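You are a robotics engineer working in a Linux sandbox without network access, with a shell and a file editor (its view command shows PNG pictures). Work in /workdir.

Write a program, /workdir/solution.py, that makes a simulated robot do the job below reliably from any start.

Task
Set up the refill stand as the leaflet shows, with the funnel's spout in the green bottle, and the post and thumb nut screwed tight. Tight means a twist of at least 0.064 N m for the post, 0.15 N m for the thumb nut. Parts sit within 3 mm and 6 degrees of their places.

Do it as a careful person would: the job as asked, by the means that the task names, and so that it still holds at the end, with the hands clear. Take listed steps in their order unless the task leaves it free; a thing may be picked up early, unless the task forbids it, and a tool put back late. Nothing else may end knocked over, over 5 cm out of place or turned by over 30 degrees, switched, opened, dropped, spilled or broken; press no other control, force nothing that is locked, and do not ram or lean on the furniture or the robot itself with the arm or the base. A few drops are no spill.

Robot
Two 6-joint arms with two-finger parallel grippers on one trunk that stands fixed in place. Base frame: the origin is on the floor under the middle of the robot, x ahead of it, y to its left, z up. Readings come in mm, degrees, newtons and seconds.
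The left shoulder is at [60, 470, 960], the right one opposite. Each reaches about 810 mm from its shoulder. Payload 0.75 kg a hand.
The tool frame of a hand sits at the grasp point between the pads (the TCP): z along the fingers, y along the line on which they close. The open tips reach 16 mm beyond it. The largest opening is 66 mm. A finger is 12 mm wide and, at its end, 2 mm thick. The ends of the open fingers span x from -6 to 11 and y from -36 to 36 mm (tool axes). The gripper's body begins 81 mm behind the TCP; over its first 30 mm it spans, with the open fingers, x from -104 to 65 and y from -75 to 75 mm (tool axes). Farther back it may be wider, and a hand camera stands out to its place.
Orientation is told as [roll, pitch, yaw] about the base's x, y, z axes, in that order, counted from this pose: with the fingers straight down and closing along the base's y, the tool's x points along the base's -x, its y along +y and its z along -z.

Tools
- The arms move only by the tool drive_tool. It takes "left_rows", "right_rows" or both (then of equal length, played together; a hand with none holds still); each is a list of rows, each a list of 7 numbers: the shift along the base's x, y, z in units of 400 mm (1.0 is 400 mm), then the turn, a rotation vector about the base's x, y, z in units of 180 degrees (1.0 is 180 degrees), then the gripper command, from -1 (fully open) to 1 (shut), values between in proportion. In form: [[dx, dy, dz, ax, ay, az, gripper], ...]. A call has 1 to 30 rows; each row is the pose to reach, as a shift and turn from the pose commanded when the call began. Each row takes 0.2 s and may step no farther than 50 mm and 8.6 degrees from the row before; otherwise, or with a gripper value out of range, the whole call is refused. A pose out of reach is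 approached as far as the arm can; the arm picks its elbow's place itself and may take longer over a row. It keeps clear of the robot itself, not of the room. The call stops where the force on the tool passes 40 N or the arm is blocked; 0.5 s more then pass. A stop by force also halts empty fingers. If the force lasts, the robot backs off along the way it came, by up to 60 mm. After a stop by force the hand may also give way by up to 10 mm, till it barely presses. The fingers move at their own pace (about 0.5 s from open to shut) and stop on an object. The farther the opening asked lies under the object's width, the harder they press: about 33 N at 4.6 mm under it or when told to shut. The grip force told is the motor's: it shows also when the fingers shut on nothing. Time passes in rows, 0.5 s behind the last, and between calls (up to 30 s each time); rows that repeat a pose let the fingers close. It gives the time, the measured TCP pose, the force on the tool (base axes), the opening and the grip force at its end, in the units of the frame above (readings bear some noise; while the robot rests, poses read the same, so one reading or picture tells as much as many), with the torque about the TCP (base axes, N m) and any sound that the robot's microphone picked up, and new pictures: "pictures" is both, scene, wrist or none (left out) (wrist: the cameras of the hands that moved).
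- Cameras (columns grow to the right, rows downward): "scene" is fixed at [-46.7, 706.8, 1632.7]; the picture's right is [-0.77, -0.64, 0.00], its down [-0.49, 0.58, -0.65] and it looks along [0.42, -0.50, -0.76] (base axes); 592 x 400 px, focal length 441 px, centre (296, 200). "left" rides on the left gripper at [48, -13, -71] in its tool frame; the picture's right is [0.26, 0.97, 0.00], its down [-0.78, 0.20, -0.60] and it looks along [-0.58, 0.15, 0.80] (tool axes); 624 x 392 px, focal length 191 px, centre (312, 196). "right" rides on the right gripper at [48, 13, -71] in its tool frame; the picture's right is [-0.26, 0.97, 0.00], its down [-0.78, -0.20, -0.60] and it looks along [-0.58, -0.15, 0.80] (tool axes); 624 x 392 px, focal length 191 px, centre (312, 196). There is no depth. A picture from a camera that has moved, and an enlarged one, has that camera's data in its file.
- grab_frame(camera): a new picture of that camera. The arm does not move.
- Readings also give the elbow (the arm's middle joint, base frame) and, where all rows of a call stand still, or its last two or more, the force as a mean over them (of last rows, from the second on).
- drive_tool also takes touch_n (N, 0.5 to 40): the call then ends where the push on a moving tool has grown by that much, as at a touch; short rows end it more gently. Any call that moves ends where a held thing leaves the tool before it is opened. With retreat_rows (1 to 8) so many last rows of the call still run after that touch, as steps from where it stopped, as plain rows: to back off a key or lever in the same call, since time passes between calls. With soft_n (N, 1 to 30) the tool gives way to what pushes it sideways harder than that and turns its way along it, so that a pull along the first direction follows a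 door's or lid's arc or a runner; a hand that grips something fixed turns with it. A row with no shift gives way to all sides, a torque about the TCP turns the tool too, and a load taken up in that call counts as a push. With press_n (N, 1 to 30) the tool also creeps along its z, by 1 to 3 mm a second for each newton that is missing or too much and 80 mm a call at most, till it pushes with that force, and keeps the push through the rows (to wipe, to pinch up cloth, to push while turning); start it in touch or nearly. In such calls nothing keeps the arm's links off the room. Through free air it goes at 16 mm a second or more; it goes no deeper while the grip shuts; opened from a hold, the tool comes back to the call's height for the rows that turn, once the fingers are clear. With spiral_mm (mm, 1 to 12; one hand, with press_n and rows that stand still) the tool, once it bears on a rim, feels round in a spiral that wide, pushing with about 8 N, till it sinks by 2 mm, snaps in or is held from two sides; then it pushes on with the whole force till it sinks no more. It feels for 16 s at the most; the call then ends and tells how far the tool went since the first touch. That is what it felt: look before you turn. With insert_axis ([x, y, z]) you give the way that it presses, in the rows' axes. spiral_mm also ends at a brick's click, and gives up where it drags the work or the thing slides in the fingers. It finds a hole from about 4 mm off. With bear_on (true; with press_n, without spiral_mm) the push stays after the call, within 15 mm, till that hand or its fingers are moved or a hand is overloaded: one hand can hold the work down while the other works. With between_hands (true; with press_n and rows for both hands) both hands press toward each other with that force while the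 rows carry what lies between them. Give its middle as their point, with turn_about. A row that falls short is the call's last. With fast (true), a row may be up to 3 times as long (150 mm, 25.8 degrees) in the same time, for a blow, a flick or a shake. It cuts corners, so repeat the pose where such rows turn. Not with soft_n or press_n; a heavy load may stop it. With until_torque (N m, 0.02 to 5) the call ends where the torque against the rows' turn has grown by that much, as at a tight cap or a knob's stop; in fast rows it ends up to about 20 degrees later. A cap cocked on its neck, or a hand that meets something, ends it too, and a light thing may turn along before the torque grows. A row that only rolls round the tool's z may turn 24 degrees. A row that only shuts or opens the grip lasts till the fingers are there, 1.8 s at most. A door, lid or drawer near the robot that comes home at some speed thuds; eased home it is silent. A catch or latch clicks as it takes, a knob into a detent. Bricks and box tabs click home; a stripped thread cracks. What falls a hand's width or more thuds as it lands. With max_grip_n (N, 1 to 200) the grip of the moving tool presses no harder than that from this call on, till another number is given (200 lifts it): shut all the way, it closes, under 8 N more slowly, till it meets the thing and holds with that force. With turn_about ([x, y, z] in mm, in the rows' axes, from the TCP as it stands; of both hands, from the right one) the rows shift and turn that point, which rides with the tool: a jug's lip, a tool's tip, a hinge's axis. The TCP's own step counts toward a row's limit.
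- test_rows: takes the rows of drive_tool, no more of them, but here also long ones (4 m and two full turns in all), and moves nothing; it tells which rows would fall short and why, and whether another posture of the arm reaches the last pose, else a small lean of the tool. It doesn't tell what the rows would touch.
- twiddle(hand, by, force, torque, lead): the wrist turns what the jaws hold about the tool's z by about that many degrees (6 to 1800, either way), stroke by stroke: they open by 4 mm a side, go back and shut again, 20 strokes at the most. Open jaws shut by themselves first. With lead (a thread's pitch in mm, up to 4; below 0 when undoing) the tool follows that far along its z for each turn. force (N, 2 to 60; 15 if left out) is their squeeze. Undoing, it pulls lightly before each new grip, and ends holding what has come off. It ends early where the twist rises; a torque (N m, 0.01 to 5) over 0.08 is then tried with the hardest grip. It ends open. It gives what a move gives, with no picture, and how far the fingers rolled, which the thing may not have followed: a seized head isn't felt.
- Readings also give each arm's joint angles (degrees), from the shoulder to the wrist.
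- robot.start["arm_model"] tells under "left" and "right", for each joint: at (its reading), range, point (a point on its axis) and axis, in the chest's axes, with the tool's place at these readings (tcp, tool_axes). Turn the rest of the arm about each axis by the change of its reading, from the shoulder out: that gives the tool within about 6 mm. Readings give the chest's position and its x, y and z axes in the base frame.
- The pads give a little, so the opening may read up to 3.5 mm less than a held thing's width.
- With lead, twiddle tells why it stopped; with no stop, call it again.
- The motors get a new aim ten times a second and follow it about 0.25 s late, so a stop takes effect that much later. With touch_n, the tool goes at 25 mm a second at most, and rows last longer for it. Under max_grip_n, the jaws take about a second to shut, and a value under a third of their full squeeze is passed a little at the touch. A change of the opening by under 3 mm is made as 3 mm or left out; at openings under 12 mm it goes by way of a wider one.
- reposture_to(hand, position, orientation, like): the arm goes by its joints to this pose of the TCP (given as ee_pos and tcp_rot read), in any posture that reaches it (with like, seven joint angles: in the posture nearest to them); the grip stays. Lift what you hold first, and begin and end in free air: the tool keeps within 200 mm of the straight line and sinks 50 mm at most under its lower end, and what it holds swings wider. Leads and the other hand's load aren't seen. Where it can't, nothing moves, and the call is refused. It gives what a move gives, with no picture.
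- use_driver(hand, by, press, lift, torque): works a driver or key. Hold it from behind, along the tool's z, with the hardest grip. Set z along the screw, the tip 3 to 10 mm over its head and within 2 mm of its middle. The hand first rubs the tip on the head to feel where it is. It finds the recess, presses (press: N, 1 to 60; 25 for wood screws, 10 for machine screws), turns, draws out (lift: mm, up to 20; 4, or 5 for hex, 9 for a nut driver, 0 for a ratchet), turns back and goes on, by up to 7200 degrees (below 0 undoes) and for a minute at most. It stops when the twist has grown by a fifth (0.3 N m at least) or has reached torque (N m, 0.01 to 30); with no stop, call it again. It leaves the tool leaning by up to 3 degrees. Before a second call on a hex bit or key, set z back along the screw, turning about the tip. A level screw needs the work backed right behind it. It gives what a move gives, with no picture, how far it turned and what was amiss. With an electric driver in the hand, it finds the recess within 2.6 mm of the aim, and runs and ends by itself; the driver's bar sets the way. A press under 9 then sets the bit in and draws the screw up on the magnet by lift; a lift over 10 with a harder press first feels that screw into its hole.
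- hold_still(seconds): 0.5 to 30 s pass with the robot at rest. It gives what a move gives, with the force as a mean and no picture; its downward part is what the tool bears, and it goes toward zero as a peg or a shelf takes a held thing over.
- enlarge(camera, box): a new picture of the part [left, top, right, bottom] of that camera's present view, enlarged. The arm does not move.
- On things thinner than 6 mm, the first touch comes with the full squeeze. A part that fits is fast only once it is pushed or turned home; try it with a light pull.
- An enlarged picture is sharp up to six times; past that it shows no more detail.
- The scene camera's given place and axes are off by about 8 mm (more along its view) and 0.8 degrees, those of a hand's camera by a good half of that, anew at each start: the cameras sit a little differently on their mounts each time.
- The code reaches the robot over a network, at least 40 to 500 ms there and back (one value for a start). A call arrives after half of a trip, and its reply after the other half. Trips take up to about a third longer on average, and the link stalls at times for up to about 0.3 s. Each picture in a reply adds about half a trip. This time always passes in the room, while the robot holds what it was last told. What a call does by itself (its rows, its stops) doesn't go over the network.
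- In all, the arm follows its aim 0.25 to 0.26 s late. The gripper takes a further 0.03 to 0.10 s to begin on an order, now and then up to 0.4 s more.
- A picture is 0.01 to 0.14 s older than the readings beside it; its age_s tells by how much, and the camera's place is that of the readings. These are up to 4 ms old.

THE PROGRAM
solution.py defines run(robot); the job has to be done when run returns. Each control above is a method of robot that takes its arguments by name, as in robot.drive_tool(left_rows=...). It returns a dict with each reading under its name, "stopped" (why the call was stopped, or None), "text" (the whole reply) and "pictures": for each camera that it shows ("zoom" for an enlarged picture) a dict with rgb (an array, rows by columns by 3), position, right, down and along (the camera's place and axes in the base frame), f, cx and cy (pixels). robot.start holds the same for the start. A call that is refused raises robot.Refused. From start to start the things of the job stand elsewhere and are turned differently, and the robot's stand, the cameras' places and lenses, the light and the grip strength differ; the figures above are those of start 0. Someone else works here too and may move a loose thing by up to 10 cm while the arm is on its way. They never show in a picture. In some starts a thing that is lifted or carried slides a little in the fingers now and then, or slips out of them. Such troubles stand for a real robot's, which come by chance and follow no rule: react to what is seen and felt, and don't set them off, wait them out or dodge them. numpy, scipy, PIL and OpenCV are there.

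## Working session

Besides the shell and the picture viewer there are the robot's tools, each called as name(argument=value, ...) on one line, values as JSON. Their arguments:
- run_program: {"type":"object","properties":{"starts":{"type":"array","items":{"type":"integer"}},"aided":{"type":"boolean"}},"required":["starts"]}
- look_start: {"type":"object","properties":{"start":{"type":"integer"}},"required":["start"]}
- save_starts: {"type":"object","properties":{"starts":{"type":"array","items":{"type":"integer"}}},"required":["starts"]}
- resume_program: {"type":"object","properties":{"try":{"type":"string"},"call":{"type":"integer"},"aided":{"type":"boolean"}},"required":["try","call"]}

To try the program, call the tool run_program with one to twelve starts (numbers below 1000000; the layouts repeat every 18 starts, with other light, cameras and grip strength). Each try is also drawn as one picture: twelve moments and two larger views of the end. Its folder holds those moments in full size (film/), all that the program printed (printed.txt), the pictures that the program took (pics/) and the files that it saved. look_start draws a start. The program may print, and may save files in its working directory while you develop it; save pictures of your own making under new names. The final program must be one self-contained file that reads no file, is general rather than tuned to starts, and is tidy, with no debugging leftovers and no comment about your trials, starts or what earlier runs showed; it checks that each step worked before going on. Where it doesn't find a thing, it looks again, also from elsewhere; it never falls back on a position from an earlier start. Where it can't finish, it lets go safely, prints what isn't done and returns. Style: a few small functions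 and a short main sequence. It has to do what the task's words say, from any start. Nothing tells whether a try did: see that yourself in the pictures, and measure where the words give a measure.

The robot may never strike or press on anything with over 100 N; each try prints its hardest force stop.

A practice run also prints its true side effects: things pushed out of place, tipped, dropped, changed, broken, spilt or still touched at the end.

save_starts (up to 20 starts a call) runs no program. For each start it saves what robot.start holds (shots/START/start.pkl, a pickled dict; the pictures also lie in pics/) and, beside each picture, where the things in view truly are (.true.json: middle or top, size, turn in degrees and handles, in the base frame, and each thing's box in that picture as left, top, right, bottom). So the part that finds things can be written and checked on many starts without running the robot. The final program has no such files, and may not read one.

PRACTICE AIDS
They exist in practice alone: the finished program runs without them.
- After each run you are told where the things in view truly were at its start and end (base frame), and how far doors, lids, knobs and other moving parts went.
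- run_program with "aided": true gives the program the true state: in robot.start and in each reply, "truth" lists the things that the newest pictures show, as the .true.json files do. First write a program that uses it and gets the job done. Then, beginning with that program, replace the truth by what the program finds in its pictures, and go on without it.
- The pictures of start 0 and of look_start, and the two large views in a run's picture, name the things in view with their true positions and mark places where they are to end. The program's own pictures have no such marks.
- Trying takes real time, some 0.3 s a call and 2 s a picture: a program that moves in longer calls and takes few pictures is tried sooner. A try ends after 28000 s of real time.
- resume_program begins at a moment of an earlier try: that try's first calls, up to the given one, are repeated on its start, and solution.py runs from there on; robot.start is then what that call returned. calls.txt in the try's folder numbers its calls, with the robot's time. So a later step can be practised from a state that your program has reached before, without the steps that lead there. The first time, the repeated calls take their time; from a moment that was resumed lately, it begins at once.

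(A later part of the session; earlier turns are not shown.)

run_program(starts=[54,55,56,58,59,60,61,62,64,65,68,71], aided=true)

```text
start 54: the program ran to its end; ended at 1470 s after 978 calls; force stops 0; side effects: none; picture: runs/030_start54/film.png
truly, at the start (base frame, mm): stand foot middle [476.0, -78.0, 765.0], turned -34.0 degrees; spacer sleeve middle [511.0, -396.0, 815.0], turned -101.0 degrees; ring arm middle [440.0, -267.0, 771.0], turned -13.0 degrees; bottle cup middle [358.0, 284.0, 767.0], turned 124.0 degrees; refill bottle middle [444.0, 252.0, 802.0], turned 10.0 degrees; funnel middle [495.0, 86.0, 798.0], turned 38.0 degrees; strainer middle [523.0, 261.0, 766.0], turned 59.0 degrees; funnel lid middle [364.0, 82.0, 770.0], turned -75.0 degrees; post middle [530.0, -298.0, 839.0], turned -101.0 degrees; thumb nut middle [350.0, -367.0, 763.0], turned 123.0 degrees; funnel board middle [446.0, 177.0, 781.0], turned -85.0 degrees; refill stand leaflet middle [731.0, 194.0, 883.0], turned -80.0 degrees; post board middle [458.0, -330.0, 775.0], turned -101.0 degrees
truly, at the end (base frame, mm): stand foot middle [428.0, -76.0, 765.0], turned 44.0 degrees; spacer sleeve middle [392.0, -111.0, 825.0], turned -113.0 degrees; ring arm middle [423.0, -80.0, 899.0], turned 45.0 degrees; refill bottle middle [447.0, -55.0, 810.0], turned -151.0 degrees; funnel middle [448.0, -55.0, 886.0], turned -26.0 degrees; strainer middle [449.0, -55.0, 928.0], turned 93.0 degrees; funnel lid middle [449.0, -55.0, 946.0], turned -96.0 degrees; post middle [392.0, -111.0, 849.0], turned 176.0 degrees; thumb nut middle [392.0, -111.0, 921.0], turned -28.0 degrees; post board middle [458.0, -330.0, 775.0], turned -101.0 degrees
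truly, parts that move: elbow rub flip lid turns from 0 (shut) to 150 (open) degrees: -0 at the start, -0 to -0 on the way, -0 at the end
The stand is set up.

start 55: the program ran to its end; ended at 1162 s after 974 calls; force stops 0; side effects: none; picture: runs/030_start55/film.png
truly, at the start (base frame, mm): stand foot middle [484.0, -81.0, 765.0], turned 158.0 degrees; spacer sleeve middle [516.0, -389.0, 815.0], turned -99.0 degrees; ring arm middle [444.0, -339.0, 771.0], turned -93.0 degrees; bottle cup middle [371.0, 215.0, 768.0], turned -91.0 degrees; refill bottle middle [480.0, 250.0, 802.0], turned 12.0 degrees; funnel middle [546.0, 91.0, 792.0], turned 68.0 degrees; strainer middle [540.0, 174.0, 766.0], turned 171.0 degrees; funnel lid middle [433.0, 156.0, 770.0], turned -91.0 degrees; post middle [532.0, -290.0, 839.0], turned -99.0 degrees; thumb nut middle [378.0, -223.0, 763.0], turned -72.0 degrees; funnel board middle [437.0, 155.0, 781.0], turned -91.0 degrees; post board middle [461.0, -324.0, 775.0], turned -99.0 degrees; crumpled wet wipe middle [694.0, -226.0, 762.0], its own corners [[628.0, -187.0, 778.0], [660.0, -263.0, 753.0], [730.0, -280.0, 770.0], [719.0, -183.0, 753.0]], 54% lying open; refill stand leaflet middle [729.0, 152.0, 883.0], turned -96.0 degrees; fresh wet wipe middle [740.0, -341.0, 760.0], its own corners [[664.0, -322.0, 760.0], [665.0, -360.0, 760.0], [815.0, -360.0, 760.0], [814.0, -322.0, 760.0]], 65% lying open; pack of wet wipes middle [740.0, -342.0, 759.0]
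truly, at the end (base frame, mm): stand foot middle [412.0, -107.0, 765.0], turned 133.0 degrees; spacer sleeve middle [447.0, -144.0, 825.0], turned 38.0 degrees; ring arm middle [416.0, -112.0, 899.0], turned 133.0 degrees; bottle cup middle [392.0, -87.0, 772.0], turned 78.0 degrees; refill bottle middle [392.0, -86.0, 810.0], turned 25.0 degrees; funnel middle [393.0, -87.0, 886.0], turned 49.0 degrees; strainer middle [394.0, -87.0, 928.0], turned -165.0 degrees; funnel lid middle [394.0, -87.0, 946.0], turned -67.0 degrees; post middle [446.0, -143.0, 849.0], turned 161.0 degrees; thumb nut middle [446.0, -143.0, 921.0], turned -159.0 degrees; post board middle [460.0, -325.0, 775.0], turned -99.0 degrees
truly, parts that move: foot talc flip lid turns from 0 (shut) to 150 (open) degrees: -0 at the start, -0 to -0 on the way, -0 at the end
The stand is set up.

start 56: the program ran to its end; ended at 1022 s after 864 calls; force stops 0; side effects: none; picture: runs/030_start56/film.png
truly, at the start (base frame, mm): stand foot middle [392.0, -19.0, 765.0], turned -180.0 degrees; spacer sleeve middle [480.0, -275.0, 815.0], turned -87.0 degrees; ring arm middle [342.0, -280.0, 771.0], turned 99.0 degrees; bottle cup middle [325.0, 374.0, 768.0], turned -87.0 degrees; refill bottle middle [400.0, 364.0, 802.0], turned -177.0 degrees; funnel middle [472.0, 256.0, 798.0], turned 82.0 degrees; strainer middle [317.0, 188.0, 766.0], turned -34.0 degrees; funnel lid middle [483.0, 159.0, 769.0], turned -29.0 degrees; post middle [476.0, -175.0, 839.0], turned -87.0 degrees; thumb nut middle [316.0, -175.0, 763.0], turned -110.0 degrees; post board middle [413.0, -223.0, 775.0], turned -87.0 degrees; funnel board middle [377.0, 273.0, 781.0], turned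 -93.0 degrees; crumpled wet wipe middle [644.0, -126.0, 762.0], its own corners [[578.0, -87.0, 778.0], [610.0, -163.0, 753.0], [680.0, -180.0, 770.0], [669.0, -83.0, 753.0]], 54% lying open; refill stand leaflet middle [671.0, 287.0, 883.0], turned -94.0 degrees
truly, at the end (base frame, mm): stand foot middle [346.0, -57.0, 765.0], turned 163.0 degrees; spacer sleeve middle [393.0, -72.0, 825.0], turned 16.0 degrees; ring arm middle [352.0, -60.0, 899.0], turned 164.0 degrees; bottle cup middle [319.0, -50.0, 772.0], turned 134.0 degrees; refill bottle middle [318.0, -50.0, 810.0], turned 156.0 degrees; funnel middle [319.0, -51.0, 886.0], turned 178.0 degrees; strainer middle [319.0, -51.0, 928.0], turned 55.0 degrees; funnel lid middle [320.0, -51.0, 946.0], turned -49.0 degrees; thumb nut middle [393.0, -71.0, 921.0], turned -9.0 degrees; funnel board middle [377.0, 273.0, 781.0], turned -93.0 degrees; post board middle [412.0, -224.0, 775.0], turned -88.0 degrees
truly, parts that move: hand lotion flip lid turns from 0 (shut) to 150 (open) degrees: -0 at the start, -0 to -0 on the way, -0 at the end
The stand is set up.

start 58: the program ran to its end; ended at 1186 s after 862 calls; force stops 0; side effects: none; picture: runs/030_start58/film.png
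truly, at the start (base frame, mm): stand foot middle [462.0, -84.0, 765.0], turned 41.0 degrees; spacer sleeve middle [500.0, -361.0, 815.0], turned -90.0 degrees; ring arm middle [395.0, -384.0, 771.0], turned 100.0 degrees; bottle cup middle [346.0, 281.0, 768.0], turned -90.0 degrees; refill bottle middle [430.0, 270.0, 802.0], turned -113.0 degrees; funnel middle [524.0, 119.0, 771.0], turned -67.0 degrees; strainer middle [337.0, 131.0, 766.0], turned -90.0 degrees; funnel lid middle [400.0, 189.0, 770.0], turned -90.0 degrees; post middle [500.0, -261.0, 839.0], turned -90.0 degrees; thumb nut middle [348.0, -248.0, 763.0], turned 85.0 degrees; post board middle [435.0, -307.0, 775.0], turned -90.0 degrees; funnel board middle [404.0, 189.0, 781.0], turned -90.0 degrees; crumpled wet wipe middle [694.0, -226.0, 762.0], its own corners [[628.0, -187.0, 778.0], [660.0, -263.0, 753.0], [730.0, -280.0, 770.0], [719.0, -183.0, 753.0]], 54% lying open
truly, at the end (base frame, mm): stand foot middle [439.0, -62.0, 765.0], turned 47.0 degrees; spacer sleeve middle [405.0, -99.0, 825.0], turned 30.0 degrees; ring arm middle [435.0, -68.0, 899.0], turned 47.0 degrees; bottle cup middle [459.0, -42.0, 772.0], turned 159.0 degrees; refill bottle middle [459.0, -42.0, 810.0], turned 83.0 degrees; funnel middle [459.0, -43.0, 886.0], turned -38.0 degrees; strainer middle [459.0, -43.0, 928.0], turned 155.0 degrees; funnel lid middle [459.0, -42.0, 946.0], turned 163.0 degrees; post middle [405.0, -99.0, 849.0], turned 76.0 degrees; thumb nut middle [405.0, -99.0, 921.0], turned 143.0 degrees; post board middle [435.0, -307.0, 775.0], turned -90.0 degrees; funnel board middle [403.0, 189.0, 781.0], turned -90.0 degrees
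truly, parts that move: foot talc flip lid turns from 0 (shut) to 150 (open) degrees: -0 at the start, -0 to -0 on the way, -0 at the end
Trying again: the left arm was stopped.
The stand is set up.

start 59: the program ran to its end; ended at 1078 s after 821 calls; force stops 0; side effects: none; picture: runs/030_start59/film.png
truly, at the start (base frame, mm): stand foot middle [398.0, -156.0, 765.0], turned 98.0 degrees; spacer sleeve middle [428.0, -443.0, 815.0], turned -94.0 degrees; ring arm middle [272.0, -489.0, 770.0], turned -84.0 degrees; bottle cup middle [296.0, 172.0, 768.0], turned -107.0 degrees; refill bottle middle [398.0, 243.0, 769.0], turned -2.0 degrees; funnel middle [474.0, 13.0, 770.0], turned -108.0 degrees; strainer middle [281.0, -31.0, 766.0], turned -94.0 degrees; funnel lid middle [351.0, 76.0, 770.0], turned -91.0 degrees; post middle [434.0, -343.0, 839.0], turned -94.0 degrees; thumb nut middle [349.0, -383.0, 763.0], turned 112.0 degrees; funnel board middle [354.0, 76.0, 781.0], turned -91.0 degrees; post board middle [366.0, -384.0, 775.0], turned -94.0 degrees; refill stand leaflet middle [627.0, 69.0, 883.0], turned -87.0 degrees; crumpled wet wipe middle [594.0, -326.0, 762.0], its own corners [[528.0, -287.0, 778.0], [560.0, -363.0, 753.0], [630.0, -380.0, 770.0], [619.0, -283.0, 753.0]], 54% lying open; fresh wet wipe middle [640.0, -441.0, 760.0], its own corners [[564.0, -422.0, 760.0], [565.0, -460.0, 760.0], [715.0, -460.0, 760.0], [714.0, -422.0, 760.0]], 65% lying open; pack of wet wipes middle [640.0, -442.0, 759.0]
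truly, at the end (base frame, mm): stand foot middle [329.0, -170.0, 765.0], turned 95.0 degrees; spacer sleeve middle [334.0, -220.0, 825.0], turned -41.0 degrees; ring arm middle [329.0, -176.0, 899.0], turned 95.0 degrees; bottle cup middle [327.0, -142.0, 772.0], turned -32.0 degrees; refill bottle middle [326.0, -143.0, 810.0], turned -157.0 degrees; funnel middle [327.0, -141.0, 886.0], turned -129.0 degrees; strainer middle [327.0, -142.0, 928.0], turned -76.0 degrees; funnel lid middle [327.0, -142.0, 946.0], turned -117.0 degrees; post middle [334.0, -220.0, 849.0], turned 126.0 degrees; thumb nut middle [334.0, -220.0, 921.0], turned 122.0 degrees; post board middle [366.0, -384.0, 775.0], turned -94.0 degrees
truly, parts that move: foot talc flip lid turns from 0 (shut) to 150 (open) degrees: -0 at the start, -0 to -0 on the way, -0 at the end
The stand is set up.

start 60: the program ran to its end; ended at 1181 s after 879 calls; force stops 0; side effects: none; picture: runs/030_start60/film.png
truly, at the start (base frame, mm): stand foot middle [364.0, -51.0, 765.0], turned 91.0 degrees; spacer sleeve middle [421.0, -344.0, 815.0], turned -81.0 degrees; ring arm middle [302.0, -418.0, 769.0], turned -40.0 degrees; bottle cup middle [280.0, 263.0, 768.0], turned 48.0 degrees; refill bottle middle [501.0, 253.0, 769.0], turned 84.0 degrees; funnel middle [409.0, 163.0, 798.0], turned 128.0 degrees; strainer middle [243.0, 137.0, 766.0], turned 92.0 degrees; funnel lid middle [319.0, 177.0, 770.0], turned -93.0 degrees; post middle [406.0, -245.0, 839.0], turned -81.0 degrees; thumb nut middle [255.0, -247.0, 763.0], turned 34.0 degrees; funnel board middle [323.0, 177.0, 781.0], turned -93.0 degrees; post board middle [348.0, -299.0, 775.0], turned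 -81.0 degrees; refill stand leaflet middle [629.0, 109.0, 883.0], turned -98.0 degrees; crumpled wet wipe middle [594.0, -226.0, 762.0], its own corners [[528.0, -187.0, 778.0], [560.0, -263.0, 753.0], [630.0, -280.0, 770.0], [619.0, -183.0, 753.0]], 54% lying open; fresh wet wipe middle [639.0, -341.0, 760.0], its own corners [[564.0, -323.0, 760.0], [564.0, -360.0, 760.0], [714.0, -360.0, 760.0], [714.0, -322.0, 760.0]], 65% lying open; pack of wet wipes middle [640.0, -342.0, 759.0]
truly, at the end (base frame, mm): stand foot middle [364.0, -52.0, 765.0], turned 91.0 degrees; spacer sleeve middle [365.0, -102.0, 825.0], turned 63.0 degrees; ring arm middle [364.0, -58.0, 899.0], turned 90.0 degrees; bottle cup middle [364.0, -24.0, 772.0], turned -42.0 degrees; refill bottle middle [364.0, -24.0, 810.0], turned 77.0 degrees; funnel middle [365.0, -24.0, 886.0], turned 81.0 degrees; strainer middle [365.0, -24.0, 928.0], turned 141.0 degrees; funnel lid middle [365.0, -24.0, 946.0], turned -73.0 degrees; post middle [365.0, -102.0, 849.0], turned 76.0 degrees; thumb nut middle [365.0, -102.0, 921.0], turned -42.0 degrees; post board middle [348.0, -299.0, 775.0], turned -81.0 degrees; funnel board middle [323.0, 177.0, 781.0], turned -93.0 degrees
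The stand is set up.

start 61: the program ran to its end; ended at 1265 s after 961 calls; force stops 0; side effects: none; picture: runs/030_start61/film.png
truly, at the start (base frame, mm): stand foot middle [491.0, -38.0, 765.0], turned 31.0 degrees; spacer sleeve middle [558.0, -328.0, 815.0], turned -89.0 degrees; ring arm middle [456.0, -349.0, 771.0], turned -172.0 degrees; bottle cup middle [433.0, 317.0, 768.0], turned 169.0 degrees; refill bottle middle [512.0, 332.0, 802.0], turned 34.0 degrees; funnel middle [561.0, 135.0, 798.0], turned -158.0 degrees; strainer middle [403.0, 114.0, 765.0], turned 91.0 degrees; funnel lid middle [481.0, 231.0, 770.0], turned -86.0 degrees; post middle [556.0, -228.0, 839.0], turned -89.0 degrees; thumb nut middle [392.0, -177.0, 762.0], turned 5.0 degrees; funnel board middle [485.0, 231.0, 781.0], turned -86.0 degrees; post board middle [492.0, -274.0, 775.0], turned -89.0 degrees
truly, at the end (base frame, mm): stand foot middle [454.0, -69.0, 765.0], turned 55.0 degrees; spacer sleeve middle [426.0, -109.0, 825.0], turned 2.0 degrees; ring arm middle [451.0, -74.0, 899.0], turned 54.0 degrees; bottle cup middle [471.0, -46.0, 772.0], turned 39.0 degrees; refill bottle middle [472.0, -46.0, 810.0], turned -119.0 degrees; funnel middle [471.0, -47.0, 886.0], turned 137.0 degrees; strainer middle [471.0, -47.0, 928.0], turned 129.0 degrees; funnel lid middle [471.0, -47.0, 946.0], turned 166.0 degrees; post middle [425.0, -109.0, 849.0], turned -76.0 degrees; thumb nut middle [425.0, -109.0, 921.0], turned -10.0 degrees; post board middle [492.0, -274.0, 775.0], turned -89.0 degrees
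truly, parts that move: night lotion flip lid turns from 0 (shut) to 150 (open) degrees: -0 at the start, -0 to -0 on the way, -0 at the end; elbow rub flip lid turns from 0 (shut) to 150 (open) degrees: -0 at the start, -0 to -0 on the way, -0 at the end
The stand is set up.

start 62: the program ran to its end; ended at 1277 s after 917 calls; force stops 0; side effects: none; picture: runs/030_start62/film.png
truly, at the start (base frame, mm): stand foot middle [362.0, -123.0, 765.0], turned 131.0 degrees; spacer sleeve middle [414.0, -421.0, 815.0], turned -79.0 degrees; ring arm middle [337.0, -426.0, 771.0], turned 88.0 degrees; bottle cup middle [258.0, 226.0, 768.0], turned -14.0 degrees; refill bottle middle [477.0, 240.0, 769.0], turned 99.0 degrees; funnel middle [486.0, 133.0, 768.0], turned 24.0 degrees; strainer middle [322.0, 61.0, 766.0], turned -80.0 degrees; funnel lid middle [324.0, 148.0, 770.0], turned -80.0 degrees; post middle [396.0, -323.0, 839.0], turned -79.0 degrees; thumb nut middle [413.0, -373.0, 763.0], turned -153.0 degrees; funnel board middle [328.0, 149.0, 781.0], turned -80.0 degrees; post board middle [340.0, -379.0, 775.0], turned -79.0 degrees; refill stand leaflet middle [638.0, 105.0, 883.0], turned -92.0 degrees; crumpled wet wipe middle [594.0, -276.0, 762.0], its own corners [[528.0, -237.0, 778.0], [560.0, -313.0, 753.0], [630.0, -330.0, 770.0], [619.0, -233.0, 753.0]], 54% lying open; fresh wet wipe middle [639.0, -391.0, 760.0], its own corners [[564.0, -373.0, 760.0], [564.0, -410.0, 760.0], [714.0, -410.0, 760.0], [714.0, -372.0, 760.0]], 65% lying open; pack of wet wipes middle [640.0, -392.0, 759.0]
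truly, at the end (base frame, mm): stand foot middle [362.0, -127.0, 765.0], turned 130.0 degrees; spacer sleeve middle [394.0, -165.0, 825.0], turned 173.0 degrees; ring arm middle [366.0, -132.0, 899.0], turned 129.0 degrees; bottle cup middle [345.0, -105.0, 772.0], turned 44.0 degrees; refill bottle middle [345.0, -105.0, 810.0], turned 48.0 degrees; funnel middle [345.0, -104.0, 886.0], turned -28.0 degrees; strainer middle [344.0, -104.0, 928.0], turned -86.0 degrees; funnel lid middle [344.0, -104.0, 946.0], turned -141.0 degrees; post middle [394.0, -165.0, 849.0], turned -179.0 degrees; thumb nut middle [394.0, -165.0, 921.0], turned 144.0 degrees; post board middle [340.0, -379.0, 775.0], turned -79.0 degrees
truly, parts that move: foot talc flip lid turns from 0 (shut) to 150 (open) degrees: -0 at the start, -0 to -0 on the way, -0 at the end
Trying again: the bottle is not where it was.
Trying again: the bottle cannot be set down as it is held.
The stand is set up.

start 64: the program ran to its end; ended at 1062 s after 881 calls; force stops 0; side effects: none; picture: runs/030_start64/film.png
truly, at the start (base frame, mm): stand foot middle [343.0, -21.0, 765.0], turned 15.0 degrees; spacer sleeve middle [421.0, -332.0, 815.0], turned -87.0 degrees; ring arm middle [345.0, -280.0, 771.0], turned -87.0 degrees; bottle cup middle [249.0, 330.0, 768.0], turned -94.0 degrees; refill bottle middle [352.0, 340.0, 802.0], turned -177.0 degrees; funnel middle [415.0, 158.0, 792.0], turned -30.0 degrees; strainer middle [294.0, 184.0, 766.0], turned -35.0 degrees; funnel lid middle [309.0, 268.0, 770.0], turned -94.0 degrees; post middle [416.0, -232.0, 839.0], turned -87.0 degrees; thumb nut middle [275.0, -214.0, 763.0], turned -10.0 degrees; funnel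 board middle [313.0, 267.0, 781.0], turned -94.0 degrees; refill stand leaflet middle [597.0, 216.0, 883.0], turned -93.0 degrees; post board middle [353.0, -280.0, 775.0], turned -87.0 degrees; crumpled wet wipe middle [594.0, -176.0, 762.0], its own corners [[528.0, -137.0, 778.0], [560.0, -213.0, 753.0], [630.0, -230.0, 770.0], [619.0, -133.0, 753.0]], 54% lying open; fresh wet wipe middle [639.0, -291.0, 760.0], its own corners [[564.0, -273.0, 760.0], [564.0, -310.0, 760.0], [714.0, -310.0, 760.0], [714.0, -272.0, 760.0]], 65% lying open
truly, at the end (base frame, mm): stand foot middle [366.0, -70.0, 765.0], turned 44.0 degrees; spacer sleeve middle [330.0, -105.0, 825.0], turned 45.0 degrees; ring arm middle [361.0, -75.0, 899.0], turned 44.0 degrees; bottle cup middle [386.0, -51.0, 772.0], turned -37.0 degrees; refill bottle middle [386.0, -52.0, 810.0], turned -15.0 degrees; funnel middle [386.0, -51.0, 886.0], turned 174.0 degrees; strainer middle [387.0, -52.0, 928.0], turned -161.0 degrees; funnel lid middle [387.0, -52.0, 946.0], turned 137.0 degrees; post middle [330.0, -105.0, 849.0], turned 6.0 degrees; thumb nut middle [330.0, -105.0, 921.0], turned 148.0 degrees; post board middle [353.0, -280.0, 775.0], turned -87.0 degrees; funnel board middle [312.0, 267.0, 781.0], turned -94.0 degrees
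truly, parts that move: hand lotion flip lid turns from 0 (shut) to 150 (open) degrees: -0 at the start, -0 to -0 on the way, -0 at the end
The stand is set up.

start 65: the program ran to its end; ended at 1080 s after 848 calls; force stops 0; side effects: none; picture: runs/030_start65/film.png
truly, at the start (base frame, mm): stand foot middle [392.0, -102.0, 765.0], turned 153.0 degrees; spacer sleeve middle [409.0, -439.0, 815.0], turned -89.0 degrees; ring arm middle [287.0, -303.0, 771.0], turned -150.0 degrees; bottle cup middle [286.0, 213.0, 768.0], turned -117.0 degrees; refill bottle middle [412.0, 193.0, 802.0], turned 23.0 degrees; funnel middle [465.0, 121.0, 772.0], turned -82.0 degrees; strainer middle [246.0, 56.0, 766.0], turned -73.0 degrees; funnel lid middle [343.0, 100.0, 770.0], turned 10.0 degrees; post middle [408.0, -339.0, 839.0], turned -89.0 degrees; thumb nut middle [456.0, -386.0, 761.0], turned -113.0 degrees; post board middle [343.0, -385.0, 775.0], turned -89.0 degrees; funnel board middle [320.0, 126.0, 781.0], turned -85.0 degrees; refill stand leaflet middle [610.0, 52.0, 883.0], turned -89.0 degrees; crumpled wet wipe middle [594.0, -276.0, 762.0], its own corners [[528.0, -237.0, 778.0], [560.0, -313.0, 753.0], [630.0, -330.0, 770.0], [619.0, -233.0, 753.0]], 54% lying open; fresh wet wipe middle [640.0, -391.0, 760.0], its own corners [[564.0, -372.0, 760.0], [565.0, -410.0, 760.0], [715.0, -410.0, 760.0], [714.0, -372.0, 760.0]], 65% lying open; pack of wet wipes middle [640.0, -392.0, 759.0]
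truly, at the end (base frame, mm): stand foot middle [393.0, -104.0, 765.0], turned 152.0 degrees; spacer sleeve middle [437.0, -128.0, 825.0], turned 150.0 degrees; ring arm middle [399.0, -107.0, 899.0], turned 151.0 degrees; bottle cup middle [368.0, -91.0, 772.0], turned 126.0 degrees; refill bottle middle [368.0, -91.0, 810.0], turned -99.0 degrees; funnel middle [369.0, -91.0, 886.0], turned -105.0 degrees; strainer middle [369.0, -91.0, 928.0], turned 19.0 degrees; funnel lid middle [369.0, -91.0, 946.0], turned -85.0 degrees; post middle [437.0, -128.0, 849.0], turned -126.0 degrees; thumb nut middle [437.0, -128.0, 921.0], turned -83.0 degrees; post board middle [343.0, -385.0, 775.0], turned -89.0 degrees
truly, parts that move: elbow rub flip lid turns from 0 (shut) to 150 (open) degrees: -0 at the start, -0 to -0 on the way, -0 at the end; night lotion flip lid turns from 0 (shut) to 150 (open) degrees: -0 at the start, -0 to -0 on the way, -0 at the end; hand lotion flip lid turns from 0 (shut) to 150 (open) degrees: -0 at the start, -0 to -0 on the way, -0 at the end
The stand is set up.

start 68: the program ran to its end; ended at 1339 s after 1042 calls; force stops 0; side effects: none; picture: runs/030_start68/film.png
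truly, at the start (base frame, mm): stand foot middle [426.0, -72.0, 765.0], turned -89.0 degrees; spacer sleeve middle [398.0, -397.0, 815.0], turned -94.0 degrees; ring arm middle [327.0, -257.0, 771.0], turned 22.0 degrees; bottle cup middle [266.0, 199.0, 768.0], turned -74.0 degrees; refill bottle middle [412.0, 262.0, 802.0], turned -107.0 degrees; funnel middle [464.0, 108.0, 798.0], turned -170.0 degrees; strainer middle [372.0, 82.0, 766.0], turned 66.0 degrees; funnel lid middle [344.0, 161.0, 770.0], turned -74.0 degrees; post middle [405.0, -298.0, 839.0], turned -94.0 degrees; thumb nut middle [448.0, -320.0, 762.0], turned 169.0 degrees; funnel board middle [347.0, 162.0, 781.0], turned -74.0 degrees; post board middle [337.0, -338.0, 775.0], turned -94.0 degrees; refill stand leaflet middle [626.0, 133.0, 883.0], turned -87.0 degrees; crumpled wet wipe middle [594.0, -226.0, 762.0], its own corners [[528.0, -187.0, 778.0], [560.0, -263.0, 753.0], [630.0, -280.0, 770.0], [619.0, -183.0, 753.0]], 54% lying open; fresh wet wipe middle [639.0, -341.0, 760.0], its own corners [[564.0, -323.0, 760.0], [564.0, -360.0, 760.0], [714.0, -360.0, 760.0], [714.0, -322.0, 760.0]], 65% lying open; pack of wet wipes middle [640.0, -342.0, 759.0]
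truly, at the end (base frame, mm): stand foot middle [354.0, -88.0, 765.0], turned 171.0 degrees; spacer sleeve middle [404.0, -95.0, 825.0], turned 49.0 degrees; ring arm middle [361.0, -88.0, 899.0], turned 171.0 degrees; bottle cup middle [327.0, -83.0, 772.0], turned 143.0 degrees; refill bottle middle [327.0, -83.0, 810.0], turned -63.0 degrees; funnel middle [327.0, -84.0, 886.0], turned 126.0 degrees; strainer middle [327.0, -84.0, 928.0], turned -31.0 degrees; funnel lid middle [327.0, -85.0, 946.0], turned -114.0 degrees; post middle [403.0, -95.0, 849.0], turned 160.0 degrees; thumb nut middle [403.0, -95.0, 921.0], turned 150.0 degrees; post board middle [336.0, -338.0, 775.0], turned -94.0 degrees; funnel board middle [347.0, 162.0, 781.0], turned -74.0 degrees
truly, parts that move: foot talc flip lid turns from 0 (shut) to 150 (open) degrees: -0 at the start, -0 to -0 on the way, -0 at the end
Trying again: the lid is not where it was.
The stand is set up.

start 71: the program ran to its end; ended at 1383 s after 725 calls; force stops 0; side effects: none; picture: runs/030_start71/film.png
truly, at the start (base frame, mm): stand foot middle [436.0, -14.0, 765.0], turned -23.0 degrees; spacer sleeve middle [448.0, -311.0, 815.0], turned -99.0 degrees; ring arm middle [315.0, -341.0, 770.0], turned -29.0 degrees; bottle cup middle [323.0, 316.0, 768.0], turned 81.0 degrees; refill bottle middle [459.0, 305.0, 802.0], turned -105.0 degrees; funnel middle [507.0, 165.0, 770.0], turned -106.0 degrees; strainer middle [352.0, 115.0, 766.0], turned 110.0 degrees; funnel lid middle [378.0, 225.0, 770.0], turned -88.0 degrees; post middle [464.0, -213.0, 839.0], turned -99.0 degrees; thumb nut middle [512.0, -189.0, 762.0], turned -86.0 degrees; post board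 middle [392.0, -247.0, 775.0], turned -99.0 degrees; funnel board middle [382.0, 225.0, 781.0], turned -88.0 degrees; crumpled wet wipe middle [644.0, -176.0, 762.0], its own corners [[578.0, -137.0, 778.0], [610.0, -213.0, 753.0], [680.0, -230.0, 770.0], [669.0, -133.0, 753.0]], 54% lying open; fresh wet wipe middle [690.0, -291.0, 760.0], its own corners [[614.0, -272.0, 760.0], [615.0, -310.0, 760.0], [765.0, -310.0, 760.0], [764.0, -272.0, 760.0]], 65% lying open; pack of wet wipes middle [690.0, -292.0, 759.0]; plastic basket middle [723.0, -243.0, 788.0], turned -90.0 degrees
truly, at the end (base frame, mm): stand foot middle [405.0, -15.0, 765.0], turned 48.0 degrees; spacer sleeve middle [371.0, -52.0, 825.0], turned -18.0 degrees; ring arm middle [400.0, -19.0, 898.0], turned 48.0 degrees; bottle cup middle [423.0, 6.0, 772.0], turned 139.0 degrees; refill bottle middle [423.0, 7.0, 810.0], turned -131.0 degrees; funnel middle [507.0, 165.0, 770.0], turned -106.0 degrees; strainer middle [352.0, 115.0, 766.0], turned 110.0 degrees; funnel lid middle [378.0, 225.0, 770.0], turned -88.0 degrees; post middle [371.0, -52.0, 849.0], turned -132.0 degrees; thumb nut middle [512.0, -189.0, 762.0], turned -86.0 degrees; post board middle [392.0, -247.0, 775.0], turned -99.0 degrees; funnel board middle [382.0, 225.0, 781.0], turned -88.0 degrees
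Trying again: no hand can bring the thumb nut to its place.
Trying again: no hand can bring the thumb nut to its place.
Trying again: no hand can bring the thumb nut to its place.
Trying again: no hand can bring the thumb nut to its place.
Trying again: no hand can bring the thumb nut to its place.
Trying again: no hand can bring the thumb nut to its place.
Trying again: no hand can bring the thumb nut to its place.
Trying again: no hand can bring the thumb nut to its place.
Not done: mount the thumb nut, screw the thumb nut, mount the funnel, mount the strainer, mount the lid, inspect the stand.
```

```bash
cd /workdir; ls; wc -l src/*.py
```

```text
colours.pkl
dev.py
devlog.py
e.py
exp.py
fitted.pkl
map.pkl
mounts.pkl
old
pics
runs
shots
solution.py
src
start0
t.py
t1.py
t10.py
t11.py
t2.py
t20.py
t21.py
t22.py
t23.py
t24.py
t25.py
t26.py
t27.py
t28.py
t29.py
t3.py
t30.py
t31.py
t32.py
t33.py
t34.py
t4.py
t40.py
t41.py
t42.py
t43.py
t44.py
t45.py
t46.py
t47.py
t48.py
t49.py
t5.py
t6.py
t7.py
t8.py
t9.py
tools
v
  156 src/a_kin.py
   70 src/b_shapes.py
  181 src/c_vision.py
  197 src/d_belief.py
  205 src/e_arm.py
  208 src/f_find.py
  252 src/g_plan.py
  118 src/g_push.py
  564 src/h_job.py
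 1951 total
```

```bash
cd /workdir; cat src/g_plan.py
```

```text
# ---------------------------------------------------------------- planning grasps and ways

# For each part: the heights at which it may be held, each with its width there.
GRIPS = {'post': [(131, 12), (103, 12), (50, 12)], 'sleeve': [(106, 22), (85, 22), (40, 22)], 'cup': [(18, 58), (6, 58)],
         'bottle': [(68, 38), (52, 38), (22, 38)], 'ring arm': [(21, 28), (25, 28), (9, 28)], 'thumb nut': [(10.5, 28), (4, 28)],
         'funnel': [(78, 58), (41, 29.6)], 'strainer': [(19, 58), (4, 52)], 'lid': [(22.5, 18), (2, 46.6)]}
LEANS = 0, 10, -10, 20, -20, 30, -30, 45, -45, 60, -60, 75, -75, 90, -90
AZIMUTHS = range(0, 360, 15)
HULLS = [ConvexHull(h).equations for h in FINGER + PALM]
BEYOND = np.vstack([grid((-156, 180), (156, 300), 12) + z * UP for z in (20, 50, 80)])
PLATFORM = grid((100, 180), (-700, 700), 20) + 836 * UP
SWEEP = surface([lathe((25, 150), (42, 184), (62, 196), (66, 230), (82, 244), (117, 259), (117, 312), (55, 315),
                       (55, 400))], 12)


def hand_hulls(gap):
    return [(hull + [0, gap / 2, 0]) * [1, side, 1] for hull in FINGER for side in (-1, 1)] + PALM


def hand_skin(T, gap):
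    """Points all over a hand."""
    return apply(T, np.vstack([np.linspace(a, b, int(norm(b - a) / 14) + 2)
                               for hull in hand_hulls(gap) for a, b in itertools.combinations(hull, 2)]))


def hand_room(T, gap, points):
    """How clear a hand is of these points; its body is given a wider berth than its fingers."""
    p, room = apply(inv(T), points), 99
    p = p[(p[:, 2] < 45) & (np.abs(p[:, 1]) < 105) & (p[:, 0] < 95) & (p[:, 0] > -180)]
    p[:, 1] = np.abs(p[:, 1])
    for k, planes in enumerate(HULLS):
        offset, berth = (gap / 2, 0) if k < len(FINGER) else (0, 4)
        outside = planes[:, :3] @ p.T + (planes[:, 3] - planes[:, 1] * offset)[:, None]
        room = min(room, outside.max(0).min(initial=99) - berth)
    return room


class Scene:
    """What a hand has to keep clear of, as points; the things named are left out."""

    def __init__(self, belief, *without, extra=()):
        self.world = {n: T for n, T in belief.world().items() if n not in without}
        skins = [apply(T, SKIN[n]) for n, T in self.world.items()]
        points = np.vstack([apply(self.world['post board'], BEYOND), PLATFORM, *skins, *extra])
        self.points = points[points[:, 2] > TABLE + BOARD + 2]
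        self.tree = cKDTree(self.points)
        self.boards = [(inv(self.world[b]), SHAPES[b][0][1][1, :2]) for b in BOARDS]

    def above_floor(self, points):
        over = sum((np.abs(apply(T, points)[:, :2]) < half + 4).all(1) for T, half in self.boards)
        return (points[:, 2] - TABLE - BOARD * over).min()

    def hand(self, T, gap):
        hulls = [apply(T, hull) for hull in hand_hulls(gap)]
        clear = min(self.above_floor(np.vstack(hulls[:4])) + 2, self.above_floor(np.vstack(hulls[4:])) - 6)
        return clear if clear < 0 else min(clear, hand_room(T, gap, self.points))

    def thing(self, name, T):
        points = apply(T, SKIN[name][::2])
        return min(self.tree.query(points, distance_upper_bound=40)[0].min() - 2, self.above_floor(points))


def opening(width):
    return min(66, width + 22)


def hold(height, width, azimuth, tilt):
    """The tool's pose in the frame of a part that it holds at this height; a thin part is held by the very tips."""
    R = aim(azimuth, tilt)
    return pose(height * UP - R @ [2.5, 0, max(8, 19 - width / 2)], R)


def backed(T, distance):
    return shift(T, -distance * T[:3, 2])


def strain(belief, side, poses):
    """How awkward these poses are for an arm; infinite if one is out of its reach."""
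    room = min(leeway(belief.motors_for(side, T)) for T in poses)
    return np.inf if room < 0 else max(0, 14 - room) ** 2 / 30


def stance(belief, sides, scene, tool, lift, gap, grace=0):
    """For each arm, what it costs to come to this pose with the fingers open and to rise from it by lift."""
    if tool[2, 2] > 0.2:
        return np.full(len(sides), np.inf)
    poses = [tool, backed(tool, 50), shift(tool, lift * UP), backed(tool, 20)]
    reach, clear = np.array([strain(belief, side, poses[:3]) for side in sides]), 99
    for T in poses if reach.min() < np.inf else []:
        clear = min(clear, scene.hand(T, gap) + grace)
        if clear < 1.5:
            return reach + np.inf
    return reach + 30 / clear


def rise(belief, name, T):
    """How far a part is lifted from a pose to get it clear."""
    scene = Scene(belief, name)
    return 15 + next((h for h in range(15, 200, 10) if scene.thing(name, shift(T, h * UP)) > 6), 15)


Plan = collections.namedtuple('Plan', 'cost side grasp width giver meeting', defaults=[None] * 5)


def grasp_costs(belief, name, T, grips, leans, lift=None):
    """For each lean and grip: its own cost, its width, its grasps all round, and what each costs each arm at T."""
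    scene, lift = Scene(belief, name, extra=[apply(T, SKIN[name])]), lift or rise(belief, name, T)
    for tilt, (k, (height, width)) in itertools.product(leans, enumerate(grips)):
        grasps = [hold(height, width, azimuth, tilt) for azimuth in AZIMUTHS]
        costs = np.array([stance(belief, SIDES, scene, T @ G, lift, opening(width)) for G in grasps])
        yield abs(tilt) / 12 + 2 * k + 2 * (tilt < 0), width, grasps, costs


def seat_costs(belief, name, seat):
    """The same in a seat, into which a round part goes at any turn."""
    for own, width, grasps, costs in grasp_costs(belief, name, seat.pose(belief), GRIPS[name][:-1], LEANS, seat.drop + 15):
        yield own, width, grasps, costs if name == 'ring arm' else np.tile(costs.min(0), (len(costs), 1))


def plan_move(belief, name, start, seat):
    """The easiest way for one hand to take a part from start and lower it into a seat; or None."""
    best, picks = Plan(np.inf), grasp_costs(belief, name, start, GRIPS[name][:-1], LEANS)
    for (own, width, grasps, place), pick in zip(seat_costs(belief, name, seat), picks):
        cost = own + pick[3] + place
        a, s = np.unravel_index(cost.argmin(), cost.shape)
        best = min(best, Plan(cost.min(), SIDES[s], grasps[a], width), key=lambda plan: plan.cost)
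        if own > best.cost:
            break
    return best if best.side else None


def plan_meeting(belief, name, giver, taker):
    """What it costs the hands to meet in the air on a part with these grasps, and the giver's pose there."""
    scene, best, across = Scene(belief, name), (np.inf, None), -np.sign(SHOULDER[giver.side][1])
    for place, azimuth, tilt, roll in itertools.product([(310, 0, 1020), (350, 0, 1130)], (60, 90, 120), (30, 60, 90),
                                                        range(0, 360, 30)):
        give = pose(place, aim(across * azimuth, tilt) @ rz(roll))
        take = give @ inv(giver.grasp) @ taker.grasp
        if (give[1, 2] - take[1, 2]) * across > 1:
            cost = sum(strain(belief, p.side, [T, backed(T, 55)]) for p, T in ((giver, give), (taker, take)))
            if cost < best[0] and min(scene.hand(T, 66) for T in (give, take)) > 15:
                best = cost, give
    return best


def plan_relay(belief, name, start, seat):
    """A way for one hand to take a part from start and pass it to the other, which lowers it into a seat; or None."""
    def plans(options, k):
        return [Plan(own * k + costs[a, s], SIDES[s], grasps[a], width)
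                for own, width, grasps, costs in options for a, s in zip(*np.nonzero(costs < np.inf))]

    givers = plans(grasp_costs(belief, name, start, GRIPS[name], range(-165, 181, 15)), 0)
    takers, pairs = plans(seat_costs(belief, name, seat), 1), []
    for giver in sorted(givers, key=lambda p: p.cost - 8 * p.grasp[2, 2])[:40:2]:
        skin = np.vstack([hand_skin(giver.grasp, gap) for gap in (giver.width, opening(giver.width))])
        for taker in takers:
            facing = giver.grasp[:3, 2] @ taker.grasp[:3, 2]
            if taker.side != giver.side and facing < 0.1:
                pairs.append((giver.cost + taker.cost + 8 * facing, giver, taker, skin))
    found = []
    for cost, giver, taker, skin in sorted(pairs, key=lambda pair: pair[0]):
        if len(found) < 12 and all(hand_room(backed(taker.grasp, back), gap, skin) > 7
                                   for back, gap in ((0, taker.width), (0, opening(taker.width)), (25, 66))):
            extra, meeting = plan_meeting(belief, name, giver, taker)
            found.append(taker._replace(cost=cost + extra, giver=giver, meeting=meeting))
    return min((plan for plan in found if plan.cost < np.inf), key=lambda plan: plan.cost, default=None)


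def plan_place(arm, seat):
    """The easiest pose of the tool, in the seat's frame, that has the held part in the seat; or None."""
    belief, name = arm.belief, arm.held
    goal, grasp = seat.pose(belief), inv(belief[name]) @ arm.tool
    scene = Scene(belief, name, extra=[apply(goal, SKIN[name])])
    options = [pose(R=rz(a)) @ grasp for a in ([0] if name == 'ring arm' else range(0, 360, 5))]
    costs = [stance(belief, [arm.side], scene, goal @ G, seat.drop + 15, opening(arm.gap), 3)[0] for G in options]
    note('place', min(costs))
    return options[int(np.argmin(costs))] if min(costs) < np.inf else None


def plan_steady(belief, side):
    """The easiest pose, in the ring arm's frame, for holding the ring while the other hand turns the thumb nut."""
    scene = Scene(belief, extra=[apply(belief['post'], SWEEP)])
    options = [shift(hold(5, 46, a, tilt), [RECESS - STUD, 0, 0]) for a in AZIMUTHS for tilt in (-45, -55, -65, 75, 90)]
    costs = [stance(belief, [side], scene, belief['ring arm'] @ G, 0, 66)[0] + 3 * abs(G[0, 1]) for G in options]
    note('steady', min(costs))
    if min(costs) == np.inf:
        raise Trouble('the ring cannot be held')
    return options[int(np.argmin(costs))]


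def plan_twist(belief, side, name):
    """The pose, in a threaded part's frame, in which the last joint is on its axis and in the middle of its range."""
    options = [pose((GRIPS[name][0][0] + 8.5) * UP, aim(a)) for a in AZIMUTHS]
    return min(options, key=lambda G: abs(belief.motors_for(side, belief[name] @ G)[5]))


def plan_views(belief, side, place):
    """Poses from which a hand's camera sees a place from up to three sides."""
    scene, poses = Scene(belief), []
    for azimuth in bearing(place - SHOULDER[side]) + np.array([-40, 0, 40]):
        for distance, tilt in itertools.product((260, 330, 400), (-15, -35, 5)):
            R = aim(azimuth, tilt)
            T = pose(place - R @ (distance * ry(-47)[:, 2] + belief.mount[side][:3, 3]), R)
            if strain(belief, side, [T]) < 3 and scene.hand(T, 66) > 25 and T[2, 3] > TABLE + 150:
                poses.append(T)
                break
    return poses


def joint_steps(a, b):
    n = int(np.abs((b - a) / [4, 4, 4, 7, 7, 8]).max()) + 1
    return [a + (b - a) * (i + 1) / n for i in range(n)]


def plan_way(arm, T, extra=()):
    """Motor angles that take the hand, and what it holds, well clear of everything to T."""
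    belief, side = arm.belief, arm.side
    other = hand_skin(belief[OTHER[side]], 50)
    scene, goal = Scene(belief, arm.held, extra=[other, *extra]), belief.motors_for(side, T)
    errors, carried = belief.x[belief.slot[side]], arm.held and inv(arm.tool) @ belief[arm.held]

    def clear(q):
        tool = true_tool(side, q, errors)[0]
        return min(scene.hand(tool, arm.gap), scene.thing(arm.held, tool @ carried) if arm.held else 99)

    def raised(T, height, inward):
        toward = (SHOULDER[side] - T[:3, 3]) * [1, 1, 0]
        return belief.motors_for(side, shift(T, height * UP + inward * toward / norm(toward)))

    wanted, best = min(22, clear(arm.q) - 1, clear(goal) - 1), (-np.inf, None)
    halfway = true_tool(side, (arm.q + goal) / 2, errors)[0]
    top = max(arm.tool[2, 3], T[2, 3])
    routes = [[]]
    for height, inward in itertools.product((0, 35, 70, 110, 160, 220), (0, 50, 120)):
        ends = [raised(P, top + height - P[2, 3], inward) for P in (arm.tool, halfway, T)]
        routes += [ends[:1], ends[1:2], ends[2:], ends[::2], ends]
    for via in routes:
        if all(leeway(q) > -3 for q in via):
            stops = [arm.q, *via, goal]
            path, least = [q for a, b in zip(stops, stops[1:]) for q in joint_steps(a, b)], np.inf
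            for q in path:
                least = min(least, clear(q))
                if least <= best[0]:
                    break
            best = max(best, (least, path), key=lambda b: b[0])
            if least >= wanted:
                break
    if best[0] < min(wanted, 4):
        raise Trouble('no clear way for the %s hand' % side)
    return best[1]
```

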